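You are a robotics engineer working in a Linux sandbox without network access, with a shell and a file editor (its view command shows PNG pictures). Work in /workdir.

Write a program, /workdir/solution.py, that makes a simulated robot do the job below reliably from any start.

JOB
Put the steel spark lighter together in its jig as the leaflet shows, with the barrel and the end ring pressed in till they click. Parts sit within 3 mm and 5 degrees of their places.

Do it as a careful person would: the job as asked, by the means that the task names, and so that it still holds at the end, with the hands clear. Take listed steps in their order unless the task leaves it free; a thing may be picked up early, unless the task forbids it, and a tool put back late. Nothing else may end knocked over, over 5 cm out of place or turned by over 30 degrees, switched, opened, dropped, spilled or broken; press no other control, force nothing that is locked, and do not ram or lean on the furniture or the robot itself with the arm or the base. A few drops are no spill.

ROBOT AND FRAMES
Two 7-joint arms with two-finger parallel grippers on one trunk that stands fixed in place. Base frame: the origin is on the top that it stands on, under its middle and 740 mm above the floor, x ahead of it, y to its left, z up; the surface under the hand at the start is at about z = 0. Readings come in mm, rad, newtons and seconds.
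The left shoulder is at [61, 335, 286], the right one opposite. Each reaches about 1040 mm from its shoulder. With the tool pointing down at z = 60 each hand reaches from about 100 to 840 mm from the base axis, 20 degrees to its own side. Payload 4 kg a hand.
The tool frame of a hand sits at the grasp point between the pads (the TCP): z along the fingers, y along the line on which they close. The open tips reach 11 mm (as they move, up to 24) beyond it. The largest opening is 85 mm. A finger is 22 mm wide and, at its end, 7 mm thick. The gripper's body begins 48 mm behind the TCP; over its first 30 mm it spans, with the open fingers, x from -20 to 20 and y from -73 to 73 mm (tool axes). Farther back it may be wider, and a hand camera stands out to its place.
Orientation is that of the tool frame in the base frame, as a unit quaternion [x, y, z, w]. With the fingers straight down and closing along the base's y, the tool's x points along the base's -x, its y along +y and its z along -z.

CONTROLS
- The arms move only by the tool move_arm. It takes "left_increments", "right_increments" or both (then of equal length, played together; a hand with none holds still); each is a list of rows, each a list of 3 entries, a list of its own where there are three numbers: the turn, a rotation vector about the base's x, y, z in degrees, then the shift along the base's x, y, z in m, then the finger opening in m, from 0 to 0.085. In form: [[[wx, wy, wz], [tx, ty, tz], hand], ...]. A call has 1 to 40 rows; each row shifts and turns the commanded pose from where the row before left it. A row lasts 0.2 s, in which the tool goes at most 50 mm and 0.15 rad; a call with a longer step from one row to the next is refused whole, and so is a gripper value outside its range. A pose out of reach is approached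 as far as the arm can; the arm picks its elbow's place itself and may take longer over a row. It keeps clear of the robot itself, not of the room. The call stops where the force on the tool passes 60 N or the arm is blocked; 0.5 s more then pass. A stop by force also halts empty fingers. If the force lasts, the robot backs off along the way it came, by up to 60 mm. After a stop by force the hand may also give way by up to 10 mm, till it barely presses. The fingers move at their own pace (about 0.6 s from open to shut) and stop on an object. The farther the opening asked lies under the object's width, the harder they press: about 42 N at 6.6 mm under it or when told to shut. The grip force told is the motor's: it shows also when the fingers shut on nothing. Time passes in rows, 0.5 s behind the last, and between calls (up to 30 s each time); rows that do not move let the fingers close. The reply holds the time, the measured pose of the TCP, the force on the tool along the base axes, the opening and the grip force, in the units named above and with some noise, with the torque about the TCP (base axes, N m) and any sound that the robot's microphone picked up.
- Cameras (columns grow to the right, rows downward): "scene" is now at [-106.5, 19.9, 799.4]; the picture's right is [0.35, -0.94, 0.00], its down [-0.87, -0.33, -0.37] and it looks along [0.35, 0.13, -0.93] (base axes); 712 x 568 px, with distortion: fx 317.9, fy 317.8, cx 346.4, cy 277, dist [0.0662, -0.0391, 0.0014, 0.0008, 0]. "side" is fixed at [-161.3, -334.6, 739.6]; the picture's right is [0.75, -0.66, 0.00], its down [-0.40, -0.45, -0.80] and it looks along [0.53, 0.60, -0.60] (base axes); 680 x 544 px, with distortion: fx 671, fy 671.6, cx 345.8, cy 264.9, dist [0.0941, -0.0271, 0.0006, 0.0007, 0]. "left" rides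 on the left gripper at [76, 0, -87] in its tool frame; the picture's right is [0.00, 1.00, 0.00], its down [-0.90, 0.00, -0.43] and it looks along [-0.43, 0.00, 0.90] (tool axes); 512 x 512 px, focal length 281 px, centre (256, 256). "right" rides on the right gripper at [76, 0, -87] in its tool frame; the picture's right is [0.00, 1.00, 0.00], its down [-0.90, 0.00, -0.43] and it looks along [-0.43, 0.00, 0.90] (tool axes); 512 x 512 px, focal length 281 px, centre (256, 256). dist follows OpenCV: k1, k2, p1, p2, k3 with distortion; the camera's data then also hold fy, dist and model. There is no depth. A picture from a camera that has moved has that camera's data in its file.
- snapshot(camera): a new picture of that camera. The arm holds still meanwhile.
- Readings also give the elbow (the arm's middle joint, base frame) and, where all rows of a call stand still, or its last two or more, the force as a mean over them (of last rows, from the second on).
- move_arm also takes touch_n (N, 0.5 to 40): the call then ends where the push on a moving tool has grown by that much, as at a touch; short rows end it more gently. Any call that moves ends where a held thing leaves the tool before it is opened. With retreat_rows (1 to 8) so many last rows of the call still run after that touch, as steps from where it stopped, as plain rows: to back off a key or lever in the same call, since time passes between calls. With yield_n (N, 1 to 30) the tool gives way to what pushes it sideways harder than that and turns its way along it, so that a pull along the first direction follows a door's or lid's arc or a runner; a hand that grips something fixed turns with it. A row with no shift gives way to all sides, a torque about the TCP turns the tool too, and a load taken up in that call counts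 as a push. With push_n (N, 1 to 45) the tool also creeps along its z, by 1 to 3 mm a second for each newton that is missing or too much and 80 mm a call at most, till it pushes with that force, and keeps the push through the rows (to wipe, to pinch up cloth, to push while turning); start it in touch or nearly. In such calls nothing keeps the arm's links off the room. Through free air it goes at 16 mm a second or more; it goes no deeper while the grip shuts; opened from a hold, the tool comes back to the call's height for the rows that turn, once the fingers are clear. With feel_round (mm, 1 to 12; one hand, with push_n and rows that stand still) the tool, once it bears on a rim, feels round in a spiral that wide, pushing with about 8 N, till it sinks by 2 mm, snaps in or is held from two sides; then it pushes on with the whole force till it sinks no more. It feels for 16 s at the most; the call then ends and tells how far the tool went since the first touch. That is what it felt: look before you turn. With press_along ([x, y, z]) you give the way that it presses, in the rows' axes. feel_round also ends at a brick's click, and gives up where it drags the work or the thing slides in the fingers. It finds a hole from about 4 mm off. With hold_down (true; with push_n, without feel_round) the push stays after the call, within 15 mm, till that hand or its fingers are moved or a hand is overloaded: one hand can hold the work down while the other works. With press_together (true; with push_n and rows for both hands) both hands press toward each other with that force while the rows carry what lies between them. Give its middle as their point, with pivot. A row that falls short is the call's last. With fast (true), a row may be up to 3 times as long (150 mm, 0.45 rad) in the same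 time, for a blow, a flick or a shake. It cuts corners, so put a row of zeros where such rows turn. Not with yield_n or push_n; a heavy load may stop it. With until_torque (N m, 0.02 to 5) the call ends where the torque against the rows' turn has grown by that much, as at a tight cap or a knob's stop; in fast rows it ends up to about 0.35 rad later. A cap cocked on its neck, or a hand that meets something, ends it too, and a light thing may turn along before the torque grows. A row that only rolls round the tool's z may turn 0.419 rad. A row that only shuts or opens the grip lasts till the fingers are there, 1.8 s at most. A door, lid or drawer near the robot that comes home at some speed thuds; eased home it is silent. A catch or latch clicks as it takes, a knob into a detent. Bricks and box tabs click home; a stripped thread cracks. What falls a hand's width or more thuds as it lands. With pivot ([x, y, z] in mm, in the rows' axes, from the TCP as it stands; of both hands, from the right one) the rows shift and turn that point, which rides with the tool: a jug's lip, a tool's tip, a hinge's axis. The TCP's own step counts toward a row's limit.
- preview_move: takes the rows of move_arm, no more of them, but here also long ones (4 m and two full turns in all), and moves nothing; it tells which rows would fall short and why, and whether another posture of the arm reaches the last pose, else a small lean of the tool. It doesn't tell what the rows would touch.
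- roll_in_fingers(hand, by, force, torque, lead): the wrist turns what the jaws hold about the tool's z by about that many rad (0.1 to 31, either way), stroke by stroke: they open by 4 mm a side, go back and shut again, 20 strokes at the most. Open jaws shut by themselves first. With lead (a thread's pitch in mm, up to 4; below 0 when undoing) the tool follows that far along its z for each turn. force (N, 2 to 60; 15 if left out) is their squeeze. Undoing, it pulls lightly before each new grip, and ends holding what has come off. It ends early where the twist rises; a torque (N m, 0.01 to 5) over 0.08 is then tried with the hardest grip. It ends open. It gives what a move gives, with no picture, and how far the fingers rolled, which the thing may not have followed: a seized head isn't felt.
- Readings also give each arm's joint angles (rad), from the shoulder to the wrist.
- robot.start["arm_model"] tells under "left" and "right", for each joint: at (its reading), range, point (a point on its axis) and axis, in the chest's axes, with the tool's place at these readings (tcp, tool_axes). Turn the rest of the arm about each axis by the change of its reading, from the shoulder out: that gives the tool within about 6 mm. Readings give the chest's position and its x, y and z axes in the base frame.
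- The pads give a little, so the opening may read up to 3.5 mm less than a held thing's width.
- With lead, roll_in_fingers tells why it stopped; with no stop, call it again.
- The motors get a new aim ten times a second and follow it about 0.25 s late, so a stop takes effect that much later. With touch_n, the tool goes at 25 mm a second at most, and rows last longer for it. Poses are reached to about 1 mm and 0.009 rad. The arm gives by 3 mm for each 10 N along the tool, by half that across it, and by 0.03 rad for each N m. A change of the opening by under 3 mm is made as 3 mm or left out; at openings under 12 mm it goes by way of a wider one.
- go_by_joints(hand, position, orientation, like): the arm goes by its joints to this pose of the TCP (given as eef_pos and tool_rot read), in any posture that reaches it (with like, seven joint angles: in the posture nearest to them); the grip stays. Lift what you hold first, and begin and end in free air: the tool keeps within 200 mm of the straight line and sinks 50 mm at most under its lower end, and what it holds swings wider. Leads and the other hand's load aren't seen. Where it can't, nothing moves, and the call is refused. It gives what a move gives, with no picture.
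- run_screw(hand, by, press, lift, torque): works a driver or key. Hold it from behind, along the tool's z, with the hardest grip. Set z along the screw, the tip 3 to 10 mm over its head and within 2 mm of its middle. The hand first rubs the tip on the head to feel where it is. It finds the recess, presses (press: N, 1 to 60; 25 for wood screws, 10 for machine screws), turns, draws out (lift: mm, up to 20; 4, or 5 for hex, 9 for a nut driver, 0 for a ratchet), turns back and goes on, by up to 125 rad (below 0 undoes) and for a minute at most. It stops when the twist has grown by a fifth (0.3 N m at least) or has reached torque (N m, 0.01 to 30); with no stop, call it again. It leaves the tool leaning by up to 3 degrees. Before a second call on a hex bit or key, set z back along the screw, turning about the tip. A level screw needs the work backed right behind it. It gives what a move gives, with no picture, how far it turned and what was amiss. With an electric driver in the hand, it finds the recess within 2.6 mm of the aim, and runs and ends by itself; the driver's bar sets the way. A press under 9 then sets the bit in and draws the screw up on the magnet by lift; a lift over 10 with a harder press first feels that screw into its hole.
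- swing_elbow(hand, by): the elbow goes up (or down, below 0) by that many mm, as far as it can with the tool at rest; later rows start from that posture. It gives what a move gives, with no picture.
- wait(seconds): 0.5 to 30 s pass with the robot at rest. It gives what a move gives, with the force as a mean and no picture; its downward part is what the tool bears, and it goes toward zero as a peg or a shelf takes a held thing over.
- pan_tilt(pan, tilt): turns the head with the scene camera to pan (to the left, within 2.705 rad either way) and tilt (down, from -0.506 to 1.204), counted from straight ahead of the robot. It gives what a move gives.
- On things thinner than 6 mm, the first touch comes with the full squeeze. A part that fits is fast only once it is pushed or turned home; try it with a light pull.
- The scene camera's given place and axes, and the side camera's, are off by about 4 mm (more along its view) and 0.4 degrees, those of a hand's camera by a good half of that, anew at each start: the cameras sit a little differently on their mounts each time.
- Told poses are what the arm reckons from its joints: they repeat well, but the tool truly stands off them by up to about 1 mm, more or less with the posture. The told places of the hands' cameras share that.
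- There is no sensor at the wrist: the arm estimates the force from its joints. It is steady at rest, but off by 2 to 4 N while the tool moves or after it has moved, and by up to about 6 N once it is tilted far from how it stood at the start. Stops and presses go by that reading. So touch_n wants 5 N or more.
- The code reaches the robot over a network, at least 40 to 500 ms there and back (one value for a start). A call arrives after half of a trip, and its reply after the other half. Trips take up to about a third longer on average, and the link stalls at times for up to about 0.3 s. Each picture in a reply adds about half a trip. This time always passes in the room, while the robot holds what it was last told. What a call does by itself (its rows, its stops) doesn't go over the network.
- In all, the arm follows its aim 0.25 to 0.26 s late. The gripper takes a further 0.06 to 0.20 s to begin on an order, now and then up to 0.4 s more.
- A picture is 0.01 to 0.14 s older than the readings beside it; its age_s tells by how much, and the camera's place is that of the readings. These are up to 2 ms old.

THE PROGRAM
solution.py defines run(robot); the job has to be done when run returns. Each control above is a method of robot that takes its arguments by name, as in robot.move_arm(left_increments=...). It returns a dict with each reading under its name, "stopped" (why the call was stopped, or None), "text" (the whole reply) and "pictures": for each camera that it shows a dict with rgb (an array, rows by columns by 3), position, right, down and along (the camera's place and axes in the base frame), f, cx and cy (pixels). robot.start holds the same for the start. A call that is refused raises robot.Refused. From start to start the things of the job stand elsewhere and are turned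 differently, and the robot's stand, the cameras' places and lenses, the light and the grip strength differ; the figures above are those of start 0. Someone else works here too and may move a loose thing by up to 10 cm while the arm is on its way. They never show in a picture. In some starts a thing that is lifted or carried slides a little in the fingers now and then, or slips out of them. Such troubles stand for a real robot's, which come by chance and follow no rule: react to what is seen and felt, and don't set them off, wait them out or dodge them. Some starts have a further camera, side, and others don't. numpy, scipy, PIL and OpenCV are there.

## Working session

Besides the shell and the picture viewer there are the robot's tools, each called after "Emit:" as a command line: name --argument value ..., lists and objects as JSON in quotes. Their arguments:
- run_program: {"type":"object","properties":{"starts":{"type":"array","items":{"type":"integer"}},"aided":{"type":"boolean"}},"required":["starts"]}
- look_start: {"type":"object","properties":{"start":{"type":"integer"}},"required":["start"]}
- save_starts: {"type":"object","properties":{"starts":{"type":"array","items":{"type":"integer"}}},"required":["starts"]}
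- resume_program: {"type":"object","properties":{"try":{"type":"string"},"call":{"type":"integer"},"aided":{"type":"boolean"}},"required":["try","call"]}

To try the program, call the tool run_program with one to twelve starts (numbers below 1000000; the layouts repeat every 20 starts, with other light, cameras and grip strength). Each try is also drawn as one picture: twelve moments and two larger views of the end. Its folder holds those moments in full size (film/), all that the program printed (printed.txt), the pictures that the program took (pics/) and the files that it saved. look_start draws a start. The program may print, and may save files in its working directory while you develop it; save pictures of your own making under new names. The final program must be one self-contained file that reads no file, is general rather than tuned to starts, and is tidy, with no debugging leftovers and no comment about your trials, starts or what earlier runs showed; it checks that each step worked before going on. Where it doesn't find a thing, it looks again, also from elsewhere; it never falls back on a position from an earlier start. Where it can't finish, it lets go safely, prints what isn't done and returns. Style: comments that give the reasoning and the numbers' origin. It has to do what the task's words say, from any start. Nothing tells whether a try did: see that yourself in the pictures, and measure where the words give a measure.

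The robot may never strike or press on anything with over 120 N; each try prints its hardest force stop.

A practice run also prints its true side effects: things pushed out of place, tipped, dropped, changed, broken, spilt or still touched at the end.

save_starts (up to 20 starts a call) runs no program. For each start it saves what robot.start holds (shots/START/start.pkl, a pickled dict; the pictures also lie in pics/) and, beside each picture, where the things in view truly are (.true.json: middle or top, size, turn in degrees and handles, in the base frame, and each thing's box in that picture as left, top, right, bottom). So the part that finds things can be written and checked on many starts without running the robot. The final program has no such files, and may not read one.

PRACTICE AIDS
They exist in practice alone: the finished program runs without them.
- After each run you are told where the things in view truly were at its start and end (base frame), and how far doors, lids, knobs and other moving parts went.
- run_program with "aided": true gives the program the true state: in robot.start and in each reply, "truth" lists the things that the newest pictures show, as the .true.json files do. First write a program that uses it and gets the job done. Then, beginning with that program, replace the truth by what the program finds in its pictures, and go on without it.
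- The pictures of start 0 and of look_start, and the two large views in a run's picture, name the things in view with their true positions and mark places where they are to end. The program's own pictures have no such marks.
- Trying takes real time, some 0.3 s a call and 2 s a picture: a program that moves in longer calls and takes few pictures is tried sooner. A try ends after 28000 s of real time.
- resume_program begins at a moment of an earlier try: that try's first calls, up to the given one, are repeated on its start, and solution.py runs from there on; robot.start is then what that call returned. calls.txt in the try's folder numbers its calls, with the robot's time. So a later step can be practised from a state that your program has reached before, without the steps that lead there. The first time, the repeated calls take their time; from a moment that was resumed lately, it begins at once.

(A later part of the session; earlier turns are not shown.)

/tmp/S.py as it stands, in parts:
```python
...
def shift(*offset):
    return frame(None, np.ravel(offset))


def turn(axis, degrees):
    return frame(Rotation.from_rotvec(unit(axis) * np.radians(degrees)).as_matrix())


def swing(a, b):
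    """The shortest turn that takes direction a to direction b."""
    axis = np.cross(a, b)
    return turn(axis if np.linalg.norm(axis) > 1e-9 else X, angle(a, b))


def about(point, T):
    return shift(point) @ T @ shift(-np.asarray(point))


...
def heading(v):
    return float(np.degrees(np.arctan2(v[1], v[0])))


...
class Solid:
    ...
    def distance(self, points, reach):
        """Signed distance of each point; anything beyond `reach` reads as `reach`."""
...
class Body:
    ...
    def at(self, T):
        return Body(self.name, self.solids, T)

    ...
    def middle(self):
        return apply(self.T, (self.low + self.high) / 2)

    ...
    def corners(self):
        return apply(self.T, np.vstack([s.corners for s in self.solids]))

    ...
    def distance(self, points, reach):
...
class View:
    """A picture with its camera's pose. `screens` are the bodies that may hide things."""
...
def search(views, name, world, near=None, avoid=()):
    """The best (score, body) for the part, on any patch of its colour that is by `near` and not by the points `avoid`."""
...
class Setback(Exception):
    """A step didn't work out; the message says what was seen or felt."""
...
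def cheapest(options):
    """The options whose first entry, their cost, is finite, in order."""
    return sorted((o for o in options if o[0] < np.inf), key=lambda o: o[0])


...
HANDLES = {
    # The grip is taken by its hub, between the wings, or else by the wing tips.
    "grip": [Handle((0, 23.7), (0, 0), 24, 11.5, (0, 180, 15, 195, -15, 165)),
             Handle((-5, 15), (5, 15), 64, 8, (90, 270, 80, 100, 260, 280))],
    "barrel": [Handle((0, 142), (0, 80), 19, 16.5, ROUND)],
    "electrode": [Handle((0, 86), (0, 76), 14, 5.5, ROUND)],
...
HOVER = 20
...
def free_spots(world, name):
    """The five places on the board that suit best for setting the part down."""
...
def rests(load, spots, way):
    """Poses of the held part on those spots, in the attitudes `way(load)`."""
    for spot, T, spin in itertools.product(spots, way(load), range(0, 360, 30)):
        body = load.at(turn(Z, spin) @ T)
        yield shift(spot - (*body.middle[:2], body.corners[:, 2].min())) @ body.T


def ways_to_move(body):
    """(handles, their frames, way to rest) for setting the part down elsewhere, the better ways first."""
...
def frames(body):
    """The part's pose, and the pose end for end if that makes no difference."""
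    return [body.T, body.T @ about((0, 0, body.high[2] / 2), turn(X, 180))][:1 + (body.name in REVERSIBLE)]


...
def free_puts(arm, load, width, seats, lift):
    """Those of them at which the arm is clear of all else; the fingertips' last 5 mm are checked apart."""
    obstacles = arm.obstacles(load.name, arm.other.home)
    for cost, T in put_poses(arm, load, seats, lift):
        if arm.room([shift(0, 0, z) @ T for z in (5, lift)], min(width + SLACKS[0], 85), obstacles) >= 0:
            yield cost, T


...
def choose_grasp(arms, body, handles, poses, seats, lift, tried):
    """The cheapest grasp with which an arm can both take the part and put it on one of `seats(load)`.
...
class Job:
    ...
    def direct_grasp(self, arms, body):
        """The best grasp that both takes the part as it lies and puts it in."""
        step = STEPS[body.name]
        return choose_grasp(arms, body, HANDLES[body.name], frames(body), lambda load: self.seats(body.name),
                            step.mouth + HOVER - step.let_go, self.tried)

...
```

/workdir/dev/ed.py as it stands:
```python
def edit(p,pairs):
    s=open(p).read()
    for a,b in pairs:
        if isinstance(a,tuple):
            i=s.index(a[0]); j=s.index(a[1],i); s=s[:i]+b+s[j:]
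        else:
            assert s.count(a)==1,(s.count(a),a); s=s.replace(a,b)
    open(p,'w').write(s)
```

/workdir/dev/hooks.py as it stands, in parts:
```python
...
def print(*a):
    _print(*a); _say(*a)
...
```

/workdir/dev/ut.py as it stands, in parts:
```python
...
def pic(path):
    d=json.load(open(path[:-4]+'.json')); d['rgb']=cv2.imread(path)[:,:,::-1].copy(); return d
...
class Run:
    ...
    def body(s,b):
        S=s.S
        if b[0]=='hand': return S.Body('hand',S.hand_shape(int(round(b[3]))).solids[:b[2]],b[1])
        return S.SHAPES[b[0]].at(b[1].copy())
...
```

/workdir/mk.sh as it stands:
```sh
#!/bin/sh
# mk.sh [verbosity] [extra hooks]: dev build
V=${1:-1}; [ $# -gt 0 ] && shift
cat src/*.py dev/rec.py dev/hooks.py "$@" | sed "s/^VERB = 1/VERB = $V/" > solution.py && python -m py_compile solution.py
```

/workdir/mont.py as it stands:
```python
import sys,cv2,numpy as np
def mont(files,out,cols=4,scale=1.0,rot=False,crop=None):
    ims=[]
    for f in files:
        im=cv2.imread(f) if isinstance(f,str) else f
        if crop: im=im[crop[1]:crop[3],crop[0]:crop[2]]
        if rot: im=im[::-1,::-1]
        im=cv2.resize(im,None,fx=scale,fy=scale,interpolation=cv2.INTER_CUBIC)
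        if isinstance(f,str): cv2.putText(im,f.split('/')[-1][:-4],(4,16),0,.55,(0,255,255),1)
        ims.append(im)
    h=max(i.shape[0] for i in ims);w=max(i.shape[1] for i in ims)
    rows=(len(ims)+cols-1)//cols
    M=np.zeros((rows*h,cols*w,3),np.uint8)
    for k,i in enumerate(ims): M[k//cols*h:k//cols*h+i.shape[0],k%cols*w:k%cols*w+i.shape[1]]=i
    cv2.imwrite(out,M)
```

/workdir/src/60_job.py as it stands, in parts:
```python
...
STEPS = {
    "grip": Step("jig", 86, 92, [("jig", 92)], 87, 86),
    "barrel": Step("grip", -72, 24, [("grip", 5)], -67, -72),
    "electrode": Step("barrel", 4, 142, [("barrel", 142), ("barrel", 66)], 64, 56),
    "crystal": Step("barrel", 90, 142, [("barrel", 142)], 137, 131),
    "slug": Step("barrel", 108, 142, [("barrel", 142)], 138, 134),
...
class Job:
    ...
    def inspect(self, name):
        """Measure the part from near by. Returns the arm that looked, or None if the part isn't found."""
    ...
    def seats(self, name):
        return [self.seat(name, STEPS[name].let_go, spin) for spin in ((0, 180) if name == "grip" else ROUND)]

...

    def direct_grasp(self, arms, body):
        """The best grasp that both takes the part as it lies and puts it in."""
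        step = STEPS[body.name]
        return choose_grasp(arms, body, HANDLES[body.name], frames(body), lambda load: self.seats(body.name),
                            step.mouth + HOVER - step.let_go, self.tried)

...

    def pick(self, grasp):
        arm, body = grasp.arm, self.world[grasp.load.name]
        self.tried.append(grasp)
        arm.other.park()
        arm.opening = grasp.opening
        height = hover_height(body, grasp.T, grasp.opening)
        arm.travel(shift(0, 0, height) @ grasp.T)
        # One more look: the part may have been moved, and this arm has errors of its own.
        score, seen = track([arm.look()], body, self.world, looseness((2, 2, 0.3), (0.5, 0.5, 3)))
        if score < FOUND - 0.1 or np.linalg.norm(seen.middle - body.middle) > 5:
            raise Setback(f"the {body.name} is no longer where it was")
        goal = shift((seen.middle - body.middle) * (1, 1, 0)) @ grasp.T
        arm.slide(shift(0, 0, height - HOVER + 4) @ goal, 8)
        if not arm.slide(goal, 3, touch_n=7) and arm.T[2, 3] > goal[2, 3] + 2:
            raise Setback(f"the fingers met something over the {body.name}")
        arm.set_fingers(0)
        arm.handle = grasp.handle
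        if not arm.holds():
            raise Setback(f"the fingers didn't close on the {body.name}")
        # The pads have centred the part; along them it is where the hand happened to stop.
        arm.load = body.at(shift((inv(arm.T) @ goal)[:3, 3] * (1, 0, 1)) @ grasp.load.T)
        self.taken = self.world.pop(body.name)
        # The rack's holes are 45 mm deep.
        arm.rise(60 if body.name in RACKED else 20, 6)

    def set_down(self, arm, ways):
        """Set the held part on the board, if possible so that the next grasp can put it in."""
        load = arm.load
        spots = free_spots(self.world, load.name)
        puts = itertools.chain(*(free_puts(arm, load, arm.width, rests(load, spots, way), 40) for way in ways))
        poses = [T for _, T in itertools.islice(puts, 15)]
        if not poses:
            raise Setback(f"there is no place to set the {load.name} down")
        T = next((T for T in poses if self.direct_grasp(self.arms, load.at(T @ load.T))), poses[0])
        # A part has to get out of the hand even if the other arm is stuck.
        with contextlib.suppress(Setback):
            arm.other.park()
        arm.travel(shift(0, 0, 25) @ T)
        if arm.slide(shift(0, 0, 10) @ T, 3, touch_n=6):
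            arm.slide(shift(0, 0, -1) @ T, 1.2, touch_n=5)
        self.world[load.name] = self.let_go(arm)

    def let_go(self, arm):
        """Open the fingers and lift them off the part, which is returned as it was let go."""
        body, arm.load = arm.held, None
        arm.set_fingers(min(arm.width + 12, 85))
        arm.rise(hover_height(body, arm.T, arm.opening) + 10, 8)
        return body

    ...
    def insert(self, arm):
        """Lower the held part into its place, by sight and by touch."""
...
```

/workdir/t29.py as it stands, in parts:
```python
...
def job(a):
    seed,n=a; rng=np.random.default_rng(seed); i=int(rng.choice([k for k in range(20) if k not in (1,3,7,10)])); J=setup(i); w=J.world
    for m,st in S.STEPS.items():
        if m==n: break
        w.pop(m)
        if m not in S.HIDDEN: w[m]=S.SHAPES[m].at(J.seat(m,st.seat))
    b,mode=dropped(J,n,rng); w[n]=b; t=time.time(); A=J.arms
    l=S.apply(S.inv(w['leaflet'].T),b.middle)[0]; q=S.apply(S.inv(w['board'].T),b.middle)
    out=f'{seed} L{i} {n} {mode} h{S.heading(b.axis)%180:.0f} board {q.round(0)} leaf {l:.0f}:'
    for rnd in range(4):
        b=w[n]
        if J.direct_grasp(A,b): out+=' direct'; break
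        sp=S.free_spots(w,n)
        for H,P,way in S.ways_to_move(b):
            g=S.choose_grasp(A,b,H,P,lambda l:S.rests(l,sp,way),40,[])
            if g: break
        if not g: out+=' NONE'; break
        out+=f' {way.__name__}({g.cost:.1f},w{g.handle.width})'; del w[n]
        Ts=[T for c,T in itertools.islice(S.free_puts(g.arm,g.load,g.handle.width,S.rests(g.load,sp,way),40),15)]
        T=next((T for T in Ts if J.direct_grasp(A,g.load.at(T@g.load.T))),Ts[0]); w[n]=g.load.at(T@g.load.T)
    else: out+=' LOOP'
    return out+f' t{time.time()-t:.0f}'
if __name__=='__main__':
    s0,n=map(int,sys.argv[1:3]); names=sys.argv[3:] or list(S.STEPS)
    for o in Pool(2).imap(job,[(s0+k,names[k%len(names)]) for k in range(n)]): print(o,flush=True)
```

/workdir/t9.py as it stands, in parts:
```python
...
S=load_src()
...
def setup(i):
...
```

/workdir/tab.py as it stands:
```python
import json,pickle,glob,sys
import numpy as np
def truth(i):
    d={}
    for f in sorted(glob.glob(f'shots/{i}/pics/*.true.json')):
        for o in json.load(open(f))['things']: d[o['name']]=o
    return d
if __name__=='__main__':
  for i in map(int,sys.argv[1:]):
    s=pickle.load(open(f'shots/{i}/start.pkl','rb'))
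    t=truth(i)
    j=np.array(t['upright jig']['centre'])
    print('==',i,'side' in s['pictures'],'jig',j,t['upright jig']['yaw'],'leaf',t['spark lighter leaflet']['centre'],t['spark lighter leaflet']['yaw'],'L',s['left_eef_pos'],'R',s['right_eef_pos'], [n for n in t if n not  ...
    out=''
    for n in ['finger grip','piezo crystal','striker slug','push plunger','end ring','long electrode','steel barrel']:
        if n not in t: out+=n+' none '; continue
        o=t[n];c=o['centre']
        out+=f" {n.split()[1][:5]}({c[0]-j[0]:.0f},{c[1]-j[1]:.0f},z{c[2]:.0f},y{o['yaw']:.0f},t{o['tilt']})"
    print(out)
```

View /workdir/a.png

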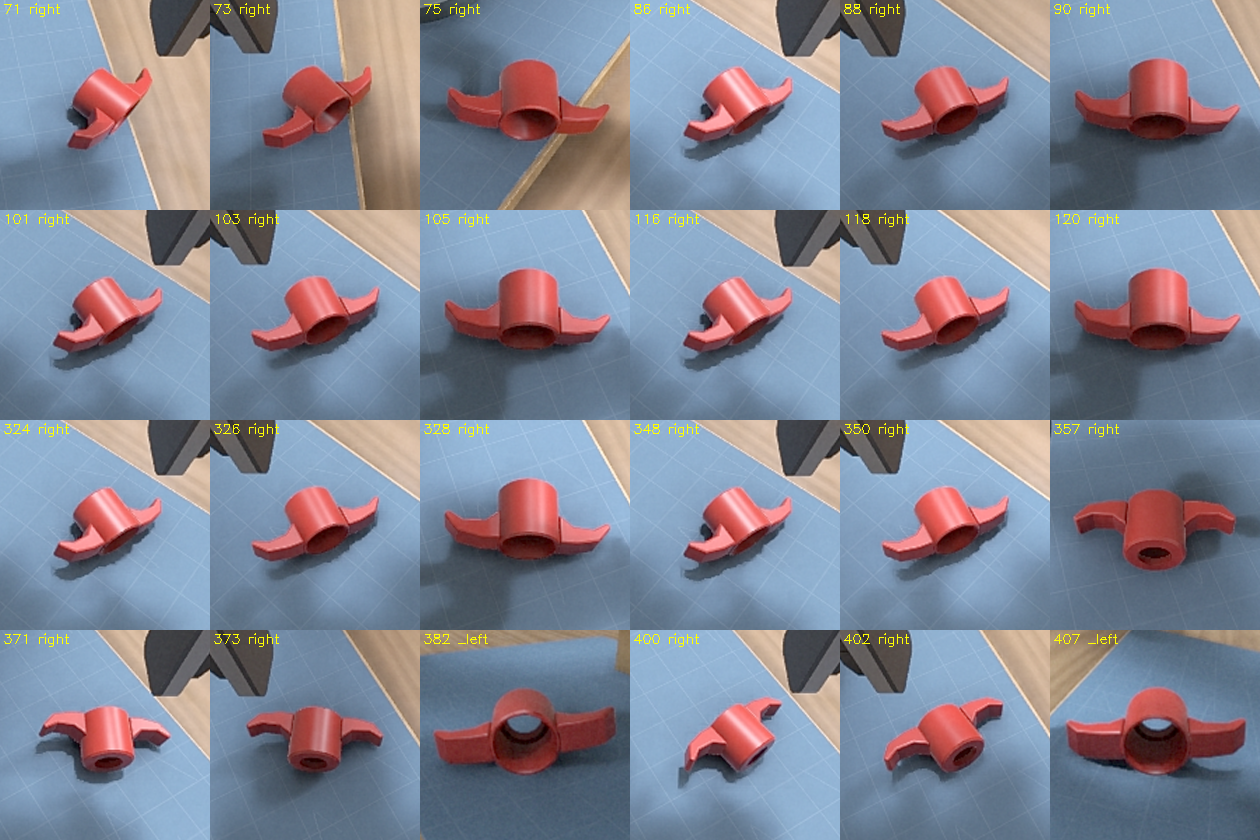

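```bash
cd /workdir; export OMP_NUM_THREADS=1; sed -n 1,40p t9.py; cat > t31.py <<'EOF'
from t9 import *
import itertools
from ut import pic
J=setup(13); w=J.world; A=J.arms
d='runs/041_start213'
snaps=[int(l.split()[0]) for l in open(d+'/calls.txt') if 'snapshot' in l and l.split()[0].isdigit()]
fs=[f for f in sorted(glob.glob(d+'/pics/*.png'),key=lambda f:int(f.split('/')[-1].split('_')[0])) if '/000_' not in f]
F=dict(zip(snaps,fs))
V=[S.View(pic(F[n])) for n in (101,103)]; old=w.pop('grip')
sc,b=S.search(V,'grip',w); w['grip']=b; print(sc,b.middle,b.axis,b.tilt)
sp=S.free_spots(w,'grip'); print(np.array(sp))
H,P,way=next(S.ways_to_move(b))
g=S.choose_grasp(A,b,H,P,lambda l:S.rests(l,sp,way),40,[]); print(g.cost,g.arm.side,g.T[:3,2])
del w['grip']
for k,(c,T) in enumerate(itertools.islice(S.free_puts(g.arm,g.load,g.handle.width,S.rests(g.load,sp,way),40),45)):
    o=g.load.at(T@g.load.T); t=time.time(); dg=J.direct_grasp(A,o)
    print(k,'%.2f'%c,o.middle.round(0),'h%.0f'%S.heading(o.axis),dg and (round(dg.cost,1),dg.arm.side),'%.1fs'%(time.time()-t))
EOF
python t31.py
```

```text
from dev.ut import *
import time,sys
S=load_src()
from tab import truth
from multiprocessing import Pool
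KEY={'finger grip':'grip','long electrode':'electrode','piezo crystal':'crystal','striker slug':'slug','push plunger':'plunger','steel barrel':'barrel','end ring':'ring'}
class Rb: pass
def setup(i):
    t=truth(i); r=Rb(); r.start=pickle.load(open(f'shots/{i}/start.pkl','rb')); J=S.Job(r); w=J.world
    j=np.array(t['upright jig']['centre'])*[1,1,0]
    w['jig']=S.SHAPES['jig'].at(S.shift(j+[0,0,11])); w['board']=S.SHAPES['board'].at(S.shift(j-[10,0,0]))
    o=t['spark lighter leaflet']; w['leaflet']=S.SHAPES['leaflet'].at(S.shift(np.array(o['centre'])*[1,1,0])@S.turn(S.Z,o['yaw']+90)@S.shift(-96.5,0,0)); w['wall']=S.SHAPES['wall'].at(w['leaflet'].T)
    for k,n in KEY.items():
        o=t[k]; c=np.array(o['centre'],float); R=S.turn(S.Z,o['yaw']); sh=S.SHAPES[n]
        if o['tilt']>5 and o['tilt']<175:
            if n=='plunger': R=S.turn(S.Y,o['tilt'])
            if n=='grip': R=S.turn(S.Z,o['yaw'])@S.turn(S.X,-90)@S.turn(S.Z,-11)
            if n=='ring':
                d=c-w['board'].foot; h=(0 if d[0]>0 else 180) if abs(d[0])>110 else (90 if d[1]>0 else 270)
                R=S.turn(S.Z,h)@S.turn(S.Y,o['tilt'])
        w[n]=sh.at(S.shift(c)@R@S.shift(0,0,-sh.high[2]/2))
    if i in(1,3,7,10): n='grip' if i<4 else 'plunger'; w[n].T=pickle.load(open(f'/tmp/pose{i}.pkl','rb')); w[n].T[2,3]-=w[n].corners[:,2].min()
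    return J
def job(i):
    J=setup(i); w=J.world; out=f'{i}:'
    for n,st in S.STEPS.items():
        t=time.time(); b=w[n]
        try: arm,P=S.close_views(J.arms,b)
        except S.Setback as e: out+=f'\n   {n} NOVIEW'; arm=J.arms[0]
        t1=time.time()
        A=[arm,arm.other]; H=S.HANDLES[n]
        g=S.choose_grasp(A,b,H,lambda l:J.seats(n),st.mouth+S.HOVER-st.let_go); mode=''
        if not g: sp=S.free_spots(w,n); g=S.choose_grasp(A,b,H,lambda l:S.rests(l,sp,False),40); mode='STAND '
        if not g: g=S.choose_grasp(A,b,H[-1:],lambda l:S.rests(l,sp,True),40); mode='LIE '
        if not g: out+=f'\n   {n} NONE {time.time()-t:.0f}s'
        elif g.cost>2.2 or mode or time.time()-t>4:
            out+=f'\n   {n} {mode}{g.arm.side}{"*" if g.arm is not arm else ""} cost {g.cost:.1f} lean {S.angle(g.T[:3,2],-S.Z):.0f} pitch {S.angle(g.load.axis,-S.Z):.0f} top {g.load.top-[0,0,S.fingertip(g.width)]} open {g.opening} strain {g.arm.strain(g.T):.2f} t {t1-t:.1f}+{time.time()-t1:.1f}'
        del w[n]
        if n not in S.HIDDEN: w[n]=S.SHAPES[n].at(J.seat(n,st.seat))
    return outTraceback (most recent call last):
  File "/workdir/t31.py", line 3, in <module>
    from ut import pic
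ModuleNotFoundError: No module named 'ut'
```

```bash
cd /workdir; export OMP_NUM_THREADS=1; sed -i '/^from ut import pic/d' t31.py; python t31.py
```

```text
1.5473620921212896 [232.52 220.2   21.79] [0.34 0.94 0.01] 89.51250064214726
[[235. -30.  11.]
 [270. 220.  11.]
 [235. 170.  11.]
 [270. 270.  11.]
 [235. 220.  11.]]
5.519036895720469 right [ 0.04 -0.   -1.  ]
0 0.00 [270. 220.  23.] h70 None 0.6s
1 0.00 [235. 170.  23.] h70 None 0.1s
2 0.01 [235. 220.  23.] h70 (np.float64(13.4), 'left') 0.2s
3 0.02 [270. 270.  23.] h70 (np.float64(10.1), 'left') 0.2s
4 0.09 [235. 220.  23.] h100 None 0.1s
5 0.10 [270. 220.  23.] h40 None 0.3s
6 0.10 [235. 170.  23.] h100 None 0.1s
7 0.10 [270. 220.  23.] h100 None 0.1s
8 0.10 [235. 170.  23.] h40 (np.float64(9.6), 'left') 0.3s
9 0.11 [235. 220.  23.] h40 (np.float64(9.6), 'left') 0.3s
10 0.11 [270. 270.  23.] h100 None 0.1s
11 0.12 [270. 270.  23.] h40 (np.float64(11.4), 'left') 0.3s
12 0.19 [235. 220.  23.] h130 None 0.3s
13 0.20 [270. 220.  23.] h10 None 0.3s
14 0.20 [235. 170.  23.] h130 None 0.4s
15 0.20 [270. 220.  23.] h130 None 0.3s
16 0.20 [235. 170.  23.] h10 None 0.6s
17 0.21 [235. 220.  23.] h10 None 0.3s
18 0.21 [270. 270.  23.] h130 None 0.2s
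19 0.21 [270. 270.  23.] h10 (np.float64(10.6), 'left') 0.3s
20 0.29 [235. 220.  23.] h160 None 0.5s
21 0.30 [235. 170.  23.] h160 None 0.5s
22 0.30 [270. 220.  23.] h160 None 0.5s
23 0.30 [270. 270.  23.] h160 None 0.5s
24 0.30 [235. 170.  23.] h-20 None 0.8s
25 0.31 [270. 270.  23.] h-20 None 0.5s
26 0.31 [235. 220.  23.] h-20 None 0.8s
27 0.39 [235. 220.  23.] h-170 None 0.4s
28 0.40 [270. 220.  23.] h-50 None 0.9s
29 0.40 [270. 270.  23.] h-170 (np.float64(12.5), 'right') 0.5s
30 0.40 [235. 170.  23.] h-170 None 0.3s
31 0.40 [270. 220.  23.] h-170 (np.float64(10.3), 'right') 0.4s
32 0.40 [270. 270.  23.] h-50 None 0.9s
33 0.41 [235. 170.  23.] h-50 None 0.9s
34 0.41 [235. 220.  23.] h-50 (np.float64(8.1), 'right') 0.9s
35 1.19 [235. 220.  23.] h-140 (np.float64(16.1), 'left') 0.2s
36 1.29 [270. 220.  23.] h-80 None 0.7s
37 1.30 [235. 170.  23.] h-140 (np.float64(13.8), 'left') 0.3s
38 1.31 [270. 270.  23.] h-140 None 0.1s
39 1.41 [235. 170.  23.] h-80 (np.float64(8.3), 'left') 0.5s
40 1.41 [270. 270.  23.] h-80 None 0.7s
41 1.42 [270. 220.  23.] h-140 (np.float64(14.2), 'left') 0.2s
42 1.53 [235. 220.  23.] h-80 (np.float64(11.0), 'left') 0.7s
```

```bash
cd /workdir; export OMP_NUM_THREADS=1; cat > /tmp/e.py <<'EOF'
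import sys; sys.path.insert(0,'dev')
from ed import edit
edit('src/60_job.py',[
(("    def set_down(self, arm, ways):","        # A part has to get out of the hand"),'''    def prospect(self, body):
        """The cost of going on from the part lying thus: that of its direct grasp, which is 20 at the most.

        A grasp that is only just in reach may be gone when the part lies a millimetre
        off, so the part is rather not laid again as it has lain in this step.
        """
        grasp = self.direct_grasp(self.arms, body)
        earlier = [g.load.at(g.T @ g.load.T) for g in self.tried]
        repeats = sum(abs(b.axis @ body.axis) > 0.95 and np.linalg.norm(b.middle - body.middle) < 25 for b in earlier)
        return (grasp.cost if grasp else 30) + 15 * repeats

    def set_down(self, arm, ways):
        """Set the held part on the board, where the next grasp can put it in most easily."""
        load = arm.load
        spots = free_spots(self.world, load.name)
        puts = itertools.chain(*(free_puts(arm, load, arm.width, rests(load, spots, way), 40) for way in ways))
        puts = cheapest((cost + self.prospect(load.at(T @ load.T)), T) for cost, T in itertools.islice(puts, 45))
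        if not puts:
            raise Setback(f"there is no place to set the {load.name} down")
        _, T = puts[0]
''')])
edit('t29.py',[
("        if J.direct_grasp(A,b): out+=' direct'; break","        if dg:=J.direct_grasp(A,b): out+=f' direct({dg.cost:.1f})'; break"),
("lambda l:S.rests(l,sp,way),40,[])","lambda l:S.rests(l,sp,way),40,J.tried)"),
(("        Ts=[T for c,T","    else: out+=' LOOP'"),'''        J.tried.append(g)
        T=S.cheapest((c+J.prospect(g.load.at(T@g.load.T)),T) for c,T in itertools.islice(S.free_puts(g.arm,g.load,g.handle.width,S.rests(g.load,sp,way),40),45))[0][1]
        o=g.load.at(T@g.load.T); o.T=S.shift(*rng.normal(0,1.5,2),0)@S.about(o.middle,S.turn(S.Z,rng.normal(0,3)))@o.T
        if n=='ring' and o.tilt>20 and way is S.lying: o.T=S.about(o.middle,S.swing(o.axis,o.axis*(1,1,0)))@o.T; o.T[2,3]+=11-o.corners[:,2].min()
        w[n]=o
''')])
EOF
python /tmp/e.py; nproc; timeout 560 python t29.py 500 40 grip
```

```text
1
500 L14 grip lie h37 board [-96. -87.  23.] leaf -238: lying(6.1,w64) direct(7.3) t15
501 L18 grip flip h140 board [ 99. 241.  23.] leaf -65: lying(12.6,w64) lying(5.4,w64) direct(7.4) t23
502 L5 grip lie h46 board [-50. -72.  23.] leaf -192: lying(7.6,w64) direct(9.8) t11
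503 L6 grip lie h179 board [-140.  128.   12.] leaf -306: direct(8.5) t1
504 L18 grip stand h0 board [ 86. 265.  23.] leaf -78: direct(1.6) t0
505 L16 grip flip h163 board [-91. 109.  23.] leaf -246: lying(12.4,w64) direct(8.4) t14
506 L13 grip lie h99 board [-12.  64.  23.] leaf -176: direct(13.7) t0
507 L15 grip lie h175 board [ 19. 163.  23.] leaf -125: lying(6.7,w64) direct(7.7) t34
508 L12 grip flip h169 board [-62. 226.  23.] leaf -233: lying(12.1,w64) direct(9.0) t14
509 L19 grip lie h70 board [-120.   53.   23.] leaf -277: direct(8.2) t0
510 L6 grip flip h94 board [-102.  204.   23.] leaf -268: <lambda>(2.1,w24) <lambda>(1.9,w24) <lambda>(1.7,w24) lying(13.4,w64) LOOP t26
511 L16 grip flip h71 board [-98. 148.  23.] leaf -255: <lambda>(1.2,w24) lying(12.4,w64) direct(8.3) t22
512 L8 grip flip h74 board [-156.  121.   12.] leaf -316: <lambda>(1.2,w24) lying(13.8,w64) direct(8.6) t5
513 L19 grip lie h6 board [-72.  14.  23.] leaf -228: lying(5.4,w64) direct(8.4) t29
514 L18 grip stand h0 board [116. 255.  23.] leaf -48: direct(1.7) t0
515 L4 grip lie h31 board [-13. 280.  23.] leaf -179: direct(9.4) t0
516 L5 grip lie h146 board [-52.  12.  23.] leaf -194: direct(9.9) t0
517 L13 grip stand h0 board [ 4. 71. 23.] leaf -160: direct(2.1) t1
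518 L6 grip lie h63 board [-120.  189.   23.] leaf -285: lying(6.3,w64) direct(7.2) t22
519 L14 grip lie h95 board [ -85. -151.   23.] leaf -227: direct(10.9) t0
520 L6 grip lie h53 board [-59. 150.  23.] leaf -225: direct(8.9) t0
521 L4 grip stand h0 board [ 14. 241.  23.] leaf -152: direct(1.2) t0
522 L9 grip lie h146 board [-136.  156.   12.] leaf -275: direct(16.1) t1
523 L6 grip lie h164 board [-83. 210.  23.] leaf -249: direct(7.6) t1
524 L2 grip lie h92 board [-70. -13.  23.] leaf -237: lying(12.5,w64) direct(12.2) t6
525 L15 grip stand h0 board [-13.  78.  23.] leaf -156: direct(4.1) t3
526 L12 grip lie h107 board [-88. 205.  23.] leaf -259: direct(7.4) t1
527 L18 grip lie h163 board [ 95. 186.  23.] leaf -68: lying(10.7,w64) direct(8.8) t18
528 L0 grip flip h5 board [-76. 183.  23.] leaf -239: <lambda>(1.9,w24) <lambda>(2.3,w24) lying(13.8,w64) direct(9.1) t16
529 L5 grip lie h44 board [-38. -77.  23.] leaf -181: lying(7.6,w64) direct(9.9) t10
530 L6 grip stand h0 board [-104.  222.   23.] leaf -270: direct(2.5) t0
531 L12 grip flip h66 board [-44. 224.  23.] leaf -215: <lambda>(1.2,w24) <lambda>(0.9,w24) <lambda>(1.3,w24) <lambda>(1.7,w24) LOOP t9
532 L16 grip lie h122 board [-120.  135.   23.] leaf -276: direct(8.5) t1
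533 L13 grip lie h139 board [-16. 104.  23.] leaf -179: lying(5.2,w64) direct(7.8) t25
534 L15 grip stand h0 board [-24.  63.  23.] leaf -167: direct(2.5) t1
535 L6 grip flip h177 board [-116.  185.   23.] leaf -281: lying(12.8,w64) lying(6.0,w64) direct(7.2) t29
536 L17 grip lie h126 board [ 93. -27.  23.] leaf -69: direct(9.5) t1
537 L6 grip lie h40 board [-182.  246.   12.] leaf -347: lying(7.5,w64) direct(7.3) t28
538 L4 grip lie h75 board [ 21. 224.  23.] leaf -144: lying(5.0,w64) direct(7.2) t26
539 L6 grip flip h61 board [-101.  183.   23.] leaf -267: <lambda>(2.4,w24) <lambda>(1.4,w24) <lambda>(1.9,w24) <lambda>(2.7,w24) LOOP t18
```

```bash
cd /workdir; export OMP_NUM_THREADS=1; cat > /tmp/e.py <<'EOF'
import sys; sys.path.insert(0,'dev')
from ed import edit
edit('src/60_job.py',[
(("    def direct_grasp(self, arms, body):","    def pick(self, grasp):"),'''    def next_grasps(self, arms, body):
        """(grasp or None, way to rest) for each way to go on with the part, the better ways first.

        The first has no rest: its grasp both takes the part as it lies and puts it in.
        """
        step, spots = STEPS[body.name], free_spots(self.world, body.name)
        yield choose_grasp(arms, body, HANDLES[body.name], frames(body), lambda load: self.seats(body.name),
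                           step.mouth + HOVER - step.let_go, self.tried), None
        for handles, poses, way in ways_to_move(body):
            yield choose_grasp(arms, body, handles, poses, lambda load: rests(load, spots, way), 40, self.tried), way

    def fetch(self, name):
        """Take the part with a grasp that can put it in; where there is none, first set it down better."""
        for _ in range(4):
            arm = self.inspect(name)
            if not arm:
                raise Setback(f"the {name} wasn't found")
            for grasp, way in self.next_grasps([arm, arm.other], self.world[name]):
                if grasp:
                    break
            else:
                raise Setback(f"no grasp reaches the {name}")
            self.pick(grasp)
            if not way:
                return grasp.arm
            self.set_down(grasp.arm, [way])
        raise Setback(f"the {name} doesn't yet lie so that it can be put in")

'''),
(("    def prospect(self, body):","        # A part has to get out of the hand"),'''    def best_rest(self, arm, ways):
        """The tool pose that sets the held part on the board where it is easiest to go on with it."""
        load, spots = arm.load, free_spots(self.world, arm.load.name)
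        puts = itertools.chain(*(free_puts(arm, load, arm.width, rests(load, spots, way), 40) for way in ways))
        puts = [(cost, T, load.at(T @ load.T)) for cost, T in itertools.islice(puts, 45)]
        if not puts:
            raise Setback(f"there is no place to set the {load.name} down")
        # A grasp that is only just in reach may be gone when the part lies a millimetre
        # off. So a pose in which it has lain before costs as much as the worst grasp.
        earlier = [grasp.load.at(grasp.T @ grasp.load.T) for grasp in self.tried]
        for grasps in zip(*(self.next_grasps(self.arms, body) for _, _, body in puts)):
            options = [(cost + grasp.cost + 15 * sum(b.distance(body.corners, 6).max() < 6 for b in earlier), T)
                       for (cost, T, body), (grasp, _) in zip(puts, grasps) if grasp]
            if options:
                return cheapest(options)[0][1]
        return puts[0][1]

    def set_down(self, arm, ways):
        name, T = arm.load.name, self.best_rest(arm, ways)
'''),
("        self.world[load.name] = self.let_go(arm)","        self.world[name] = self.let_go(arm)"),
])
edit('t29.py',[
(("        if dg:=J.direct_grasp","        o=g.load.at(T@g.load.T)"),'''        for g,way in J.next_grasps(A,b):
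            if g: break
        if not g: out+=' NONE'; break
        if not way: out+=f' direct({g.cost:.1f})'; break
        out+=f' {way.__name__}({g.cost:.1f},w{g.handle.width})'; del w[n]
        J.tried.append(g); g.arm.load=g.load; g.arm.handle=g.handle; T=J.best_rest(g.arm,[way]); g.arm.load=None
'''),
(("if __name__","    s0,n="),"if __name__=='__main__':\n"),
("    for o in Pool(2).imap(job,[(s0+k,names[k%len(names)]) for k in range(n)]): print(o,flush=True)",
 "    seeds=list(map(int,os.environ['SEEDS'].split())) if 'SEEDS' in os.environ else range(s0,s0+n)\n    for k,s in enumerate(seeds): print(job((s,names[k%len(names)])),flush=True)")
])
EOF
python /tmp/e.py; grep -n "direct_grasp" src/*.py dev/hooks.py; SEEDS="500 501 510 511 512 528 531 535 539" timeout 560 python t29.py 500 40 grip
```

```text
500 L14 grip lie h37 board [-96. -87.  23.] leaf -238: lying(6.1,w64) direct(7.3) t14
501 L18 grip flip h140 board [ 99. 241.  23.] leaf -65: lying(12.6,w64) lying(5.2,w64) direct(7.4) t24
510 L6 grip flip h94 board [-102.  204.   23.] leaf -268: <lambda>(2.1,w24) lying(12.7,w64) lying(5.5,w64) direct(7.6) t50
511 L16 grip flip h71 board [-98. 148.  23.] leaf -255: <lambda>(1.2,w24) lying(12.4,w64) direct(8.3) t45
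512 L8 grip flip h74 board [-156.  121.   12.] leaf -316: <lambda>(1.2,w24) lying(12.0,w64) direct(11.0) t24
528 L0 grip flip h5 board [-76. 183.  23.] leaf -239: <lambda>(1.9,w24) lying(12.8,w64) direct(7.2) t32
531 L12 grip flip h66 board [-44. 224.  23.] leaf -215: <lambda>(1.2,w24) lying(13.9,w64) direct(9.0) t20
535 L6 grip flip h177 board [-116.  185.   23.] leaf -281: lying(12.8,w64) lying(5.4,w64) direct(7.6) t18
539 L6 grip flip h61 board [-101.  183.   23.] leaf -267: <lambda>(2.4,w24) lying(12.6,w64) lying(5.4,w64) direct(7.6) t48
```

```bash
cd /workdir; export OMP_NUM_THREADS=1; (timeout 1500 python t29.py 700 60 ring plunger slug crystal barrel electrode > /tmp/t29.out 2>&1 &) ; cat > dev/scene.py <<'EOF'

_glimpse = Job.glimpse_board
def _gl(job):
    job.robot.start['pictures'] = job.robot.snapshot(camera='scene')['pictures']
    return _glimpse(job)
Job.glimpse_board = _gl
EOF
./mk.sh 2 dev/scene.py; echo ok
```

```text
ok
```

Emit:
resume_program --try "041_start213" --call 66 --aided true

```text
start 213: the program ran to its end; ended at 1165 s after 419 calls; force stops 0; side effects: none; picture: runs/042_start213/film.png
truly, at the start (base frame, mm): finger grip middle [274.0, 151.0, 23.0], turned 165.0 degrees; long electrode middle [368.0, 228.0, 54.0], turned -90.0 degrees; piezo crystal middle [200.0, -136.0, 20.0], turned -117.0 degrees; striker slug middle [455.0, 41.0, 7.0], turned 84.0 degrees; push plunger middle [396.0, -158.0, 37.0], turned -43.0 degrees; steel barrel middle [367.0, 168.0, 82.0], turned -90.0 degrees; end ring middle [434.0, 108.0, 12.0], turned 154.0 degrees; spark lighter leaflet middle [565.0, 70.0, 133.0], turned -90.0 degrees; upright jig middle [315.0, 70.0, 57.0], turned -90.0 degrees; spark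 lighter board middle [305.0, 70.0, 28.0], turned -90.0 degrees
truly, at the end (base frame, mm): finger grip middle [316.0, 71.0, 109.0], turned -91.0 degrees; piezo crystal middle [316.0, 71.0, 124.0], turned -99.0 degrees; striker slug middle [315.0, 71.0, 140.0], turned -132.0 degrees; push plunger middle [315.0, 70.0, 173.0], turned 1.0 degrees; steel barrel middle [316.0, 71.0, 96.0], turned -144.0 degrees; end ring middle [316.0, 71.0, 165.0], turned -81.0 degrees
Setback with the slug: the slug is no longer where it was.
The lighter is put together, and the barrel and the ring have clicked.
END t=1165 calls=419 cpu=109
```

```bash
cd /workdir; grep -v " sight" runs/042_start213/trace.txt | head -50; cat /tmp/t29.out | grep -v ": direct" | cut -c1-150; wc -l /tmp/t29.out
```

```text
#41 t273 survey 2 missing []
#47 t292 inspect grip right [199. 123.  22.] tilt 90 e[-0.8  0.1 -0.6]/90
#54 t311  pick right cost 6.5 lean 11 pitch 80 gap 65.6
#61 t351  set down right ['lying'] F [-0.6 -1.6 -1. ]
#66 t360 inspect grip right [233. 218.  22.] tilt 90 e[ 0.  -1.3 -0.7]/90
#75 t383  pick right cost 8.0 lean 45 pitch 45 gap 65.6
#90 t423  gate ('jig', 92) True h 86.4 F [ 1.2 -0.8  0. ] looks 1
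#100 t444 inspect barrel left [367. 168.  82.] tilt 0 e[-0.2  0.4  0.4]/0
#108 t468  pick right cost 0.8 lean 0 pitch 0 gap 18.7
#121 t502  gate ('grip', 5) True h -70.6 F [-0.2 -2.4  2.3] looks 1
#133 t525  press barrel ['heard: snap']
#138 t538 inspect electrode left [368. 229.  54.] tilt 1 e[-0.5  0.9  0.1]/1
#146 t562  pick right cost 1.6 lean 1 pitch 0 gap 13.9
#156 t584  gate ('barrel', 142) True h 135.5 F [-1.3 -2.3  0.4] looks 1
#163 t596  gate ('barrel', 66) True h 64.3 F [-1.5 -1.5  0.7] looks 2
#171 t613  bore electrode True 0.095
#178 t634 inspect crystal left [ 200. -136.   21.] tilt 0 e[0.2 0.2 0.9]/0
#184 t648  pick left cost 0.5 lean 0 pitch 0 gap 13.9
#199 t678  gate ('barrel', 142) True h 136.9 F [-2.4 -3.5 -0.6] looks 2
#207 t696  bore crystal True 0.597
#216 t717 inspect slug right [455.  40.   6.] tilt 0 e[ 0.2 -0.9 -0.9]/180
#218 t724 Setback with the slug: the slug is no longer where it was.
#228 t752 survey 2 missing []
#237 t773 inspect slug right [447.  81.   6.] tilt 0 e[ 0.4 -0.9 -0.9]/180
#247 t803  pick right cost 5.0 lean 20 pitch 20 gap 13.9
#259 t830  gate ('barrel', 142) False h 140.9 F [-1.2 -2.8  6. ] looks 1
#264 t839  gate ('barrel', 142) False h 140.8 F [-1.  -2.1  0.6] looks 1
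#272 t852  gate ('barrel', 142) False h 141.5 F [-1.5 -2.1  1.7] looks 1
#278 t863  gate ('barrel', 142) False h 141.0 F [-2.6 -2.9  1. ] looks 1
#290 t881  gate ('barrel', 142) False h 137.6 F [-0.1 -0.7 -0.3] looks 2
#302 t899  gate ('barrel', 142) True h 137.2 F [-1.8 -2.5 -0.2] looks 3
#310 t917  bore slug True 0.000
#316 t932 inspect plunger left [ 396. -158.   38.] tilt 0 e[0.2 0.5 1.2]/0
#322 t947  pick left cost 0.3 lean 0 pitch 0 gap 10.9
#336 t976  gate ('barrel', 142) True h 124.1 F [-1.5  0.8 12.8] looks 2
#348 t1002  press plunger []
#357 t1026 inspect ring right [434. 107.  12.] tilt 36 e[-0.4 -0.8 -0.3]/36
#363 t1044  pick right cost 3.8 lean 1 pitch 35 gap 24.5
#378 t1083  gate ('plunger', 168) True h 161.2 F [-1.9 -3.9 -1.2] looks 1
#383 t1093  gate ('barrel', 142) True h 135.6 F [-0.8 -4.2  4. ] looks 1
#402 t1136  press ring ['heard: snap']
#404 t1136  straighten looks 1 wing -1.5
#412 t1136 The lighter is put together, and the barrel and the ring have clicked.
#419 t1165 END t=1165 calls=419 cpu=109
704 L14 barrel lie h106 board [ 20. 123.  20.] leaf -127: <lambda>(4.6,w75) direct(9.0) t35
708 L9 slug lie h87 board [ 73. -23.  18.] leaf -75: <lambda>(3.0,w19) direct(7.1) t33
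710 L9 barrel lie h122 board [32. 72. 20.] leaf -111: <lambda>(5.3,w75) direct(6.1) t41
711 L8 electrode lie h100 board [ 87. 166.  18.] leaf -77: <lambda>(5.2,w65) direct(8.5) t27
715 L8 crystal lie h143 board [24. 65. 18.] leaf -134: <lambda>(3.2,w19) direct(6.5) t52
717 L0 electrode lie h34 board [ 27. 253.  18.] leaf -137: lying(5.5,w14) direct(8.0) t10
718 L15 ring flip h38 board [-166. -222.    6.] leaf -310: lying(10.4,w25) direct(5.7) t25
723 L15 electrode lie h62 board [  0. 174.  18.] leaf -143: lying(5.3,w14) direct(8.2) t11
724 L6 ring lie h45 board [-117.    5.   23.] leaf -282: <lambda>(1.4,w13) direct(6.0) t28
726 L0 slug lie h81 board [145. -52.   7.] leaf -19: <lambda>(2.7,w14) direct(7.4) t31
728 L15 barrel lie h84 board [119. 147.  20.] leaf -24: NONE t11
736 L6 ring lie h63 board [-11. -61.  23.] leaf -177: lying(4.5,w25) direct(5.7) t12
738 L13 slug lie h56 board [130. -57.   7.] leaf -34: <lambda>(3.3,w19) direct(6.4) t48
741 L12 electrode lie h19 board [ 71. 204.  18.] leaf -99: <lambda>(2.2,w21) direct(8.3) t8
743 L12 plunger lie h100 board [ 132. -210.    7.] leaf -38: <lambda>(5.1,w54) direct(5.5) t52
747 L0 electrode lie h100 board [ 98. 157.  18.] leaf -65: <lambda>(8.6,w65) direct(8.1) t19
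748 L13 ring flip h126 board [149.  40.   6.] leaf -14: lying(10.7,w25) direct(5.9) t12
753 L6 electrode lie h98 board [ 88. 152.  18.] leaf -77: NONE t15
60 /tmp/t29.out
```

```bash
cd /workdir; export OMP_NUM_THREADS=1; awk '$1>="#247" && $1<="#310" && length($1)==4' runs/042_start213/trace.txt | cut -c1-150; cat sc.py | head -30; python sc.py 042_start213 sight 250 302
```

```text
#247 t803  pick right cost 5.0 lean 20 pitch 20 gap 13.9
#254 t818  sight slug h 163.4 off [ 0.02 -3.24] tilt 12.2 wing -1.2 sup [0.62 0.62 0.58 0.74] e[-0.4 -1.8  0. ]/180
#257 t823  sight slug h 149.6 off [-0.29 -0.65] tilt 0.6 wing -1.1 sup [0.54 0.6  0.55 0.71] e[ 0.3 -1.6 -0.3]/168
#259 t830  gate ('barrel', 142) False h 140.9 F [-1.2 -2.8  6. ] looks 1
#262 t832  sight slug h 145.8 off [ 0.02 -0.75] tilt 0.2 wing -1.3 sup [0.56 0.61 0.53 0.67] e[ 0.5 -1.2 -0.1]/166
#264 t839  gate ('barrel', 142) False h 140.8 F [-1.  -2.1  0.6] looks 1
#267 t841  sight slug h 162.8 off [-0.85 -0.74] tilt 2.1 wing -1.5 sup [0.56 0.62 0.51 0.68] e[ 0.1 -1.9  0.1]/165
#270 t846  sight slug h 150.9 off [-0.87 -0.74] tilt 0.3 wing -1.4 sup [0.56 0.56 0.53 0.64] e[-1.1 -1.8  0.1]/164
#272 t852  gate ('barrel', 142) False h 141.5 F [-1.5 -2.1  1.7] looks 1
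#275 t854  sight slug h 148.8 off [0.2  1.37] tilt 0.2 wing -1.2 sup [0.55 0.56 0.57 0.59] e[-0.6 -1.8  0.6]/164
#278 t863  gate ('barrel', 142) False h 141.0 F [-2.6 -2.9  1. ] looks 1
#281 t865  sight slug h 161.9 off [-0.68 -1.38] tilt 1.9 wing -1.4 sup [0.54 0.58 0.53 0.69] e[-0.6 -1.8  1. ]/164
#284 t870  sight slug h 150.1 off [0.21 0.96] tilt 0.3 wing -0.5 sup [0.54 0.51 0.57 0.65] e[-0.3 -1.6 -0.1]/163
#290 t881  sight slug h 137.6 off [-1.5  -2.22] tilt 0.4 wing -1.1 sup [0.57 0.57 0.57 0.66] e[-0.7 -2.  -0.2]/162
#290 t881  gate ('barrel', 142) False h 137.6 F [-0.1 -0.7 -0.3] looks 2
#293 t885  sight slug h 147.9 off [1.1  1.22] tilt 0.2 wing -1.4 sup [0.55 0.52 0.6  0.71] e[-0.3 -1.8  0.8]/166
#296 t889  sight slug h 148.8 off [-0.43 -0.01] tilt 0.2 wing -1.0 sup [0.54 0.56 0.57 0.59] e[-0.8 -2.   0.5]/166
#302 t899  sight slug h 137.2 off [-0.28 -1.88] tilt 0.4 wing -1.1 sup [0.57 0.56 0.57 0.66] e[-0.2 -1.5  0.4]/166
#302 t899  gate ('barrel', 142) True h 137.2 F [-1.8 -2.5 -0.2] looks 3
#310 t917  bore slug True 0.000
"""sc.py RUN tagfilter [from to] : overlays of logged scenes"""
from dev.ut import *
import os
S=load_src(); R=Run(S,sys.argv[1]); lo,hi=(map(int,sys.argv[3:5]) if len(sys.argv)>3 else (0,9999))
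ims=[]; size=int(os.environ.get('SZ',300)); plain=os.environ.get('PLAIN')
for e in R.L:
    if e[0]!='scene' or not e[1].startswith(tuple(sys.argv[2].split(','))) or not lo<=e[2]<=hi: continue
    W={b[0]:R.body(b) for b in e[4]}; held=[R.body(b) for b in e[5]]
    for v in e[3]:
        V=R.view(v)
        if e[1]=='sight' or e[1].startswith('inst'):
            B=[b for n,b in W.items() if n in S.STEPS and np.linalg.norm((b.foot-W['jig'].foot)[:2])<10]
            c=max([b.top for b in B+[W['jig']]],key=lambda p:p[2])
            if held and held[0].name=='barrel' and held[0].foot[2]<80: c=held[0].top-[0,0,20]
            B=B+held+[W['jig']]; half=float(os.environ.get('HALF',38))*V.scale(c); c=V.project(c)
        elif e[1]=='survey': B=[b for n,b in W.items() if n in S.STEPS or n in('jig','board','leaflet')]; c=(256,256); half=256
        else:
            n=e[1].split()[-1] if e[1]!='pick' else held[0].name
            b=W.get(n) or held[0]; B=[b] if n in W else []; p=b.middle-([0,0,20] if e[1]=='pick' else 0); c=V.project(p); half=45*V.scale(p)
        ims.append(overlay(S,V,B or [W['jig']],'%s #%d'%(e[1],v['n'][0]),size,fixed=[W['board']] if e[1]!='survey' else [],centre=c,half=half,plain=plain,rot=True))
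mont(ims,'a.png',int(os.environ.get('COLS',6)))
```

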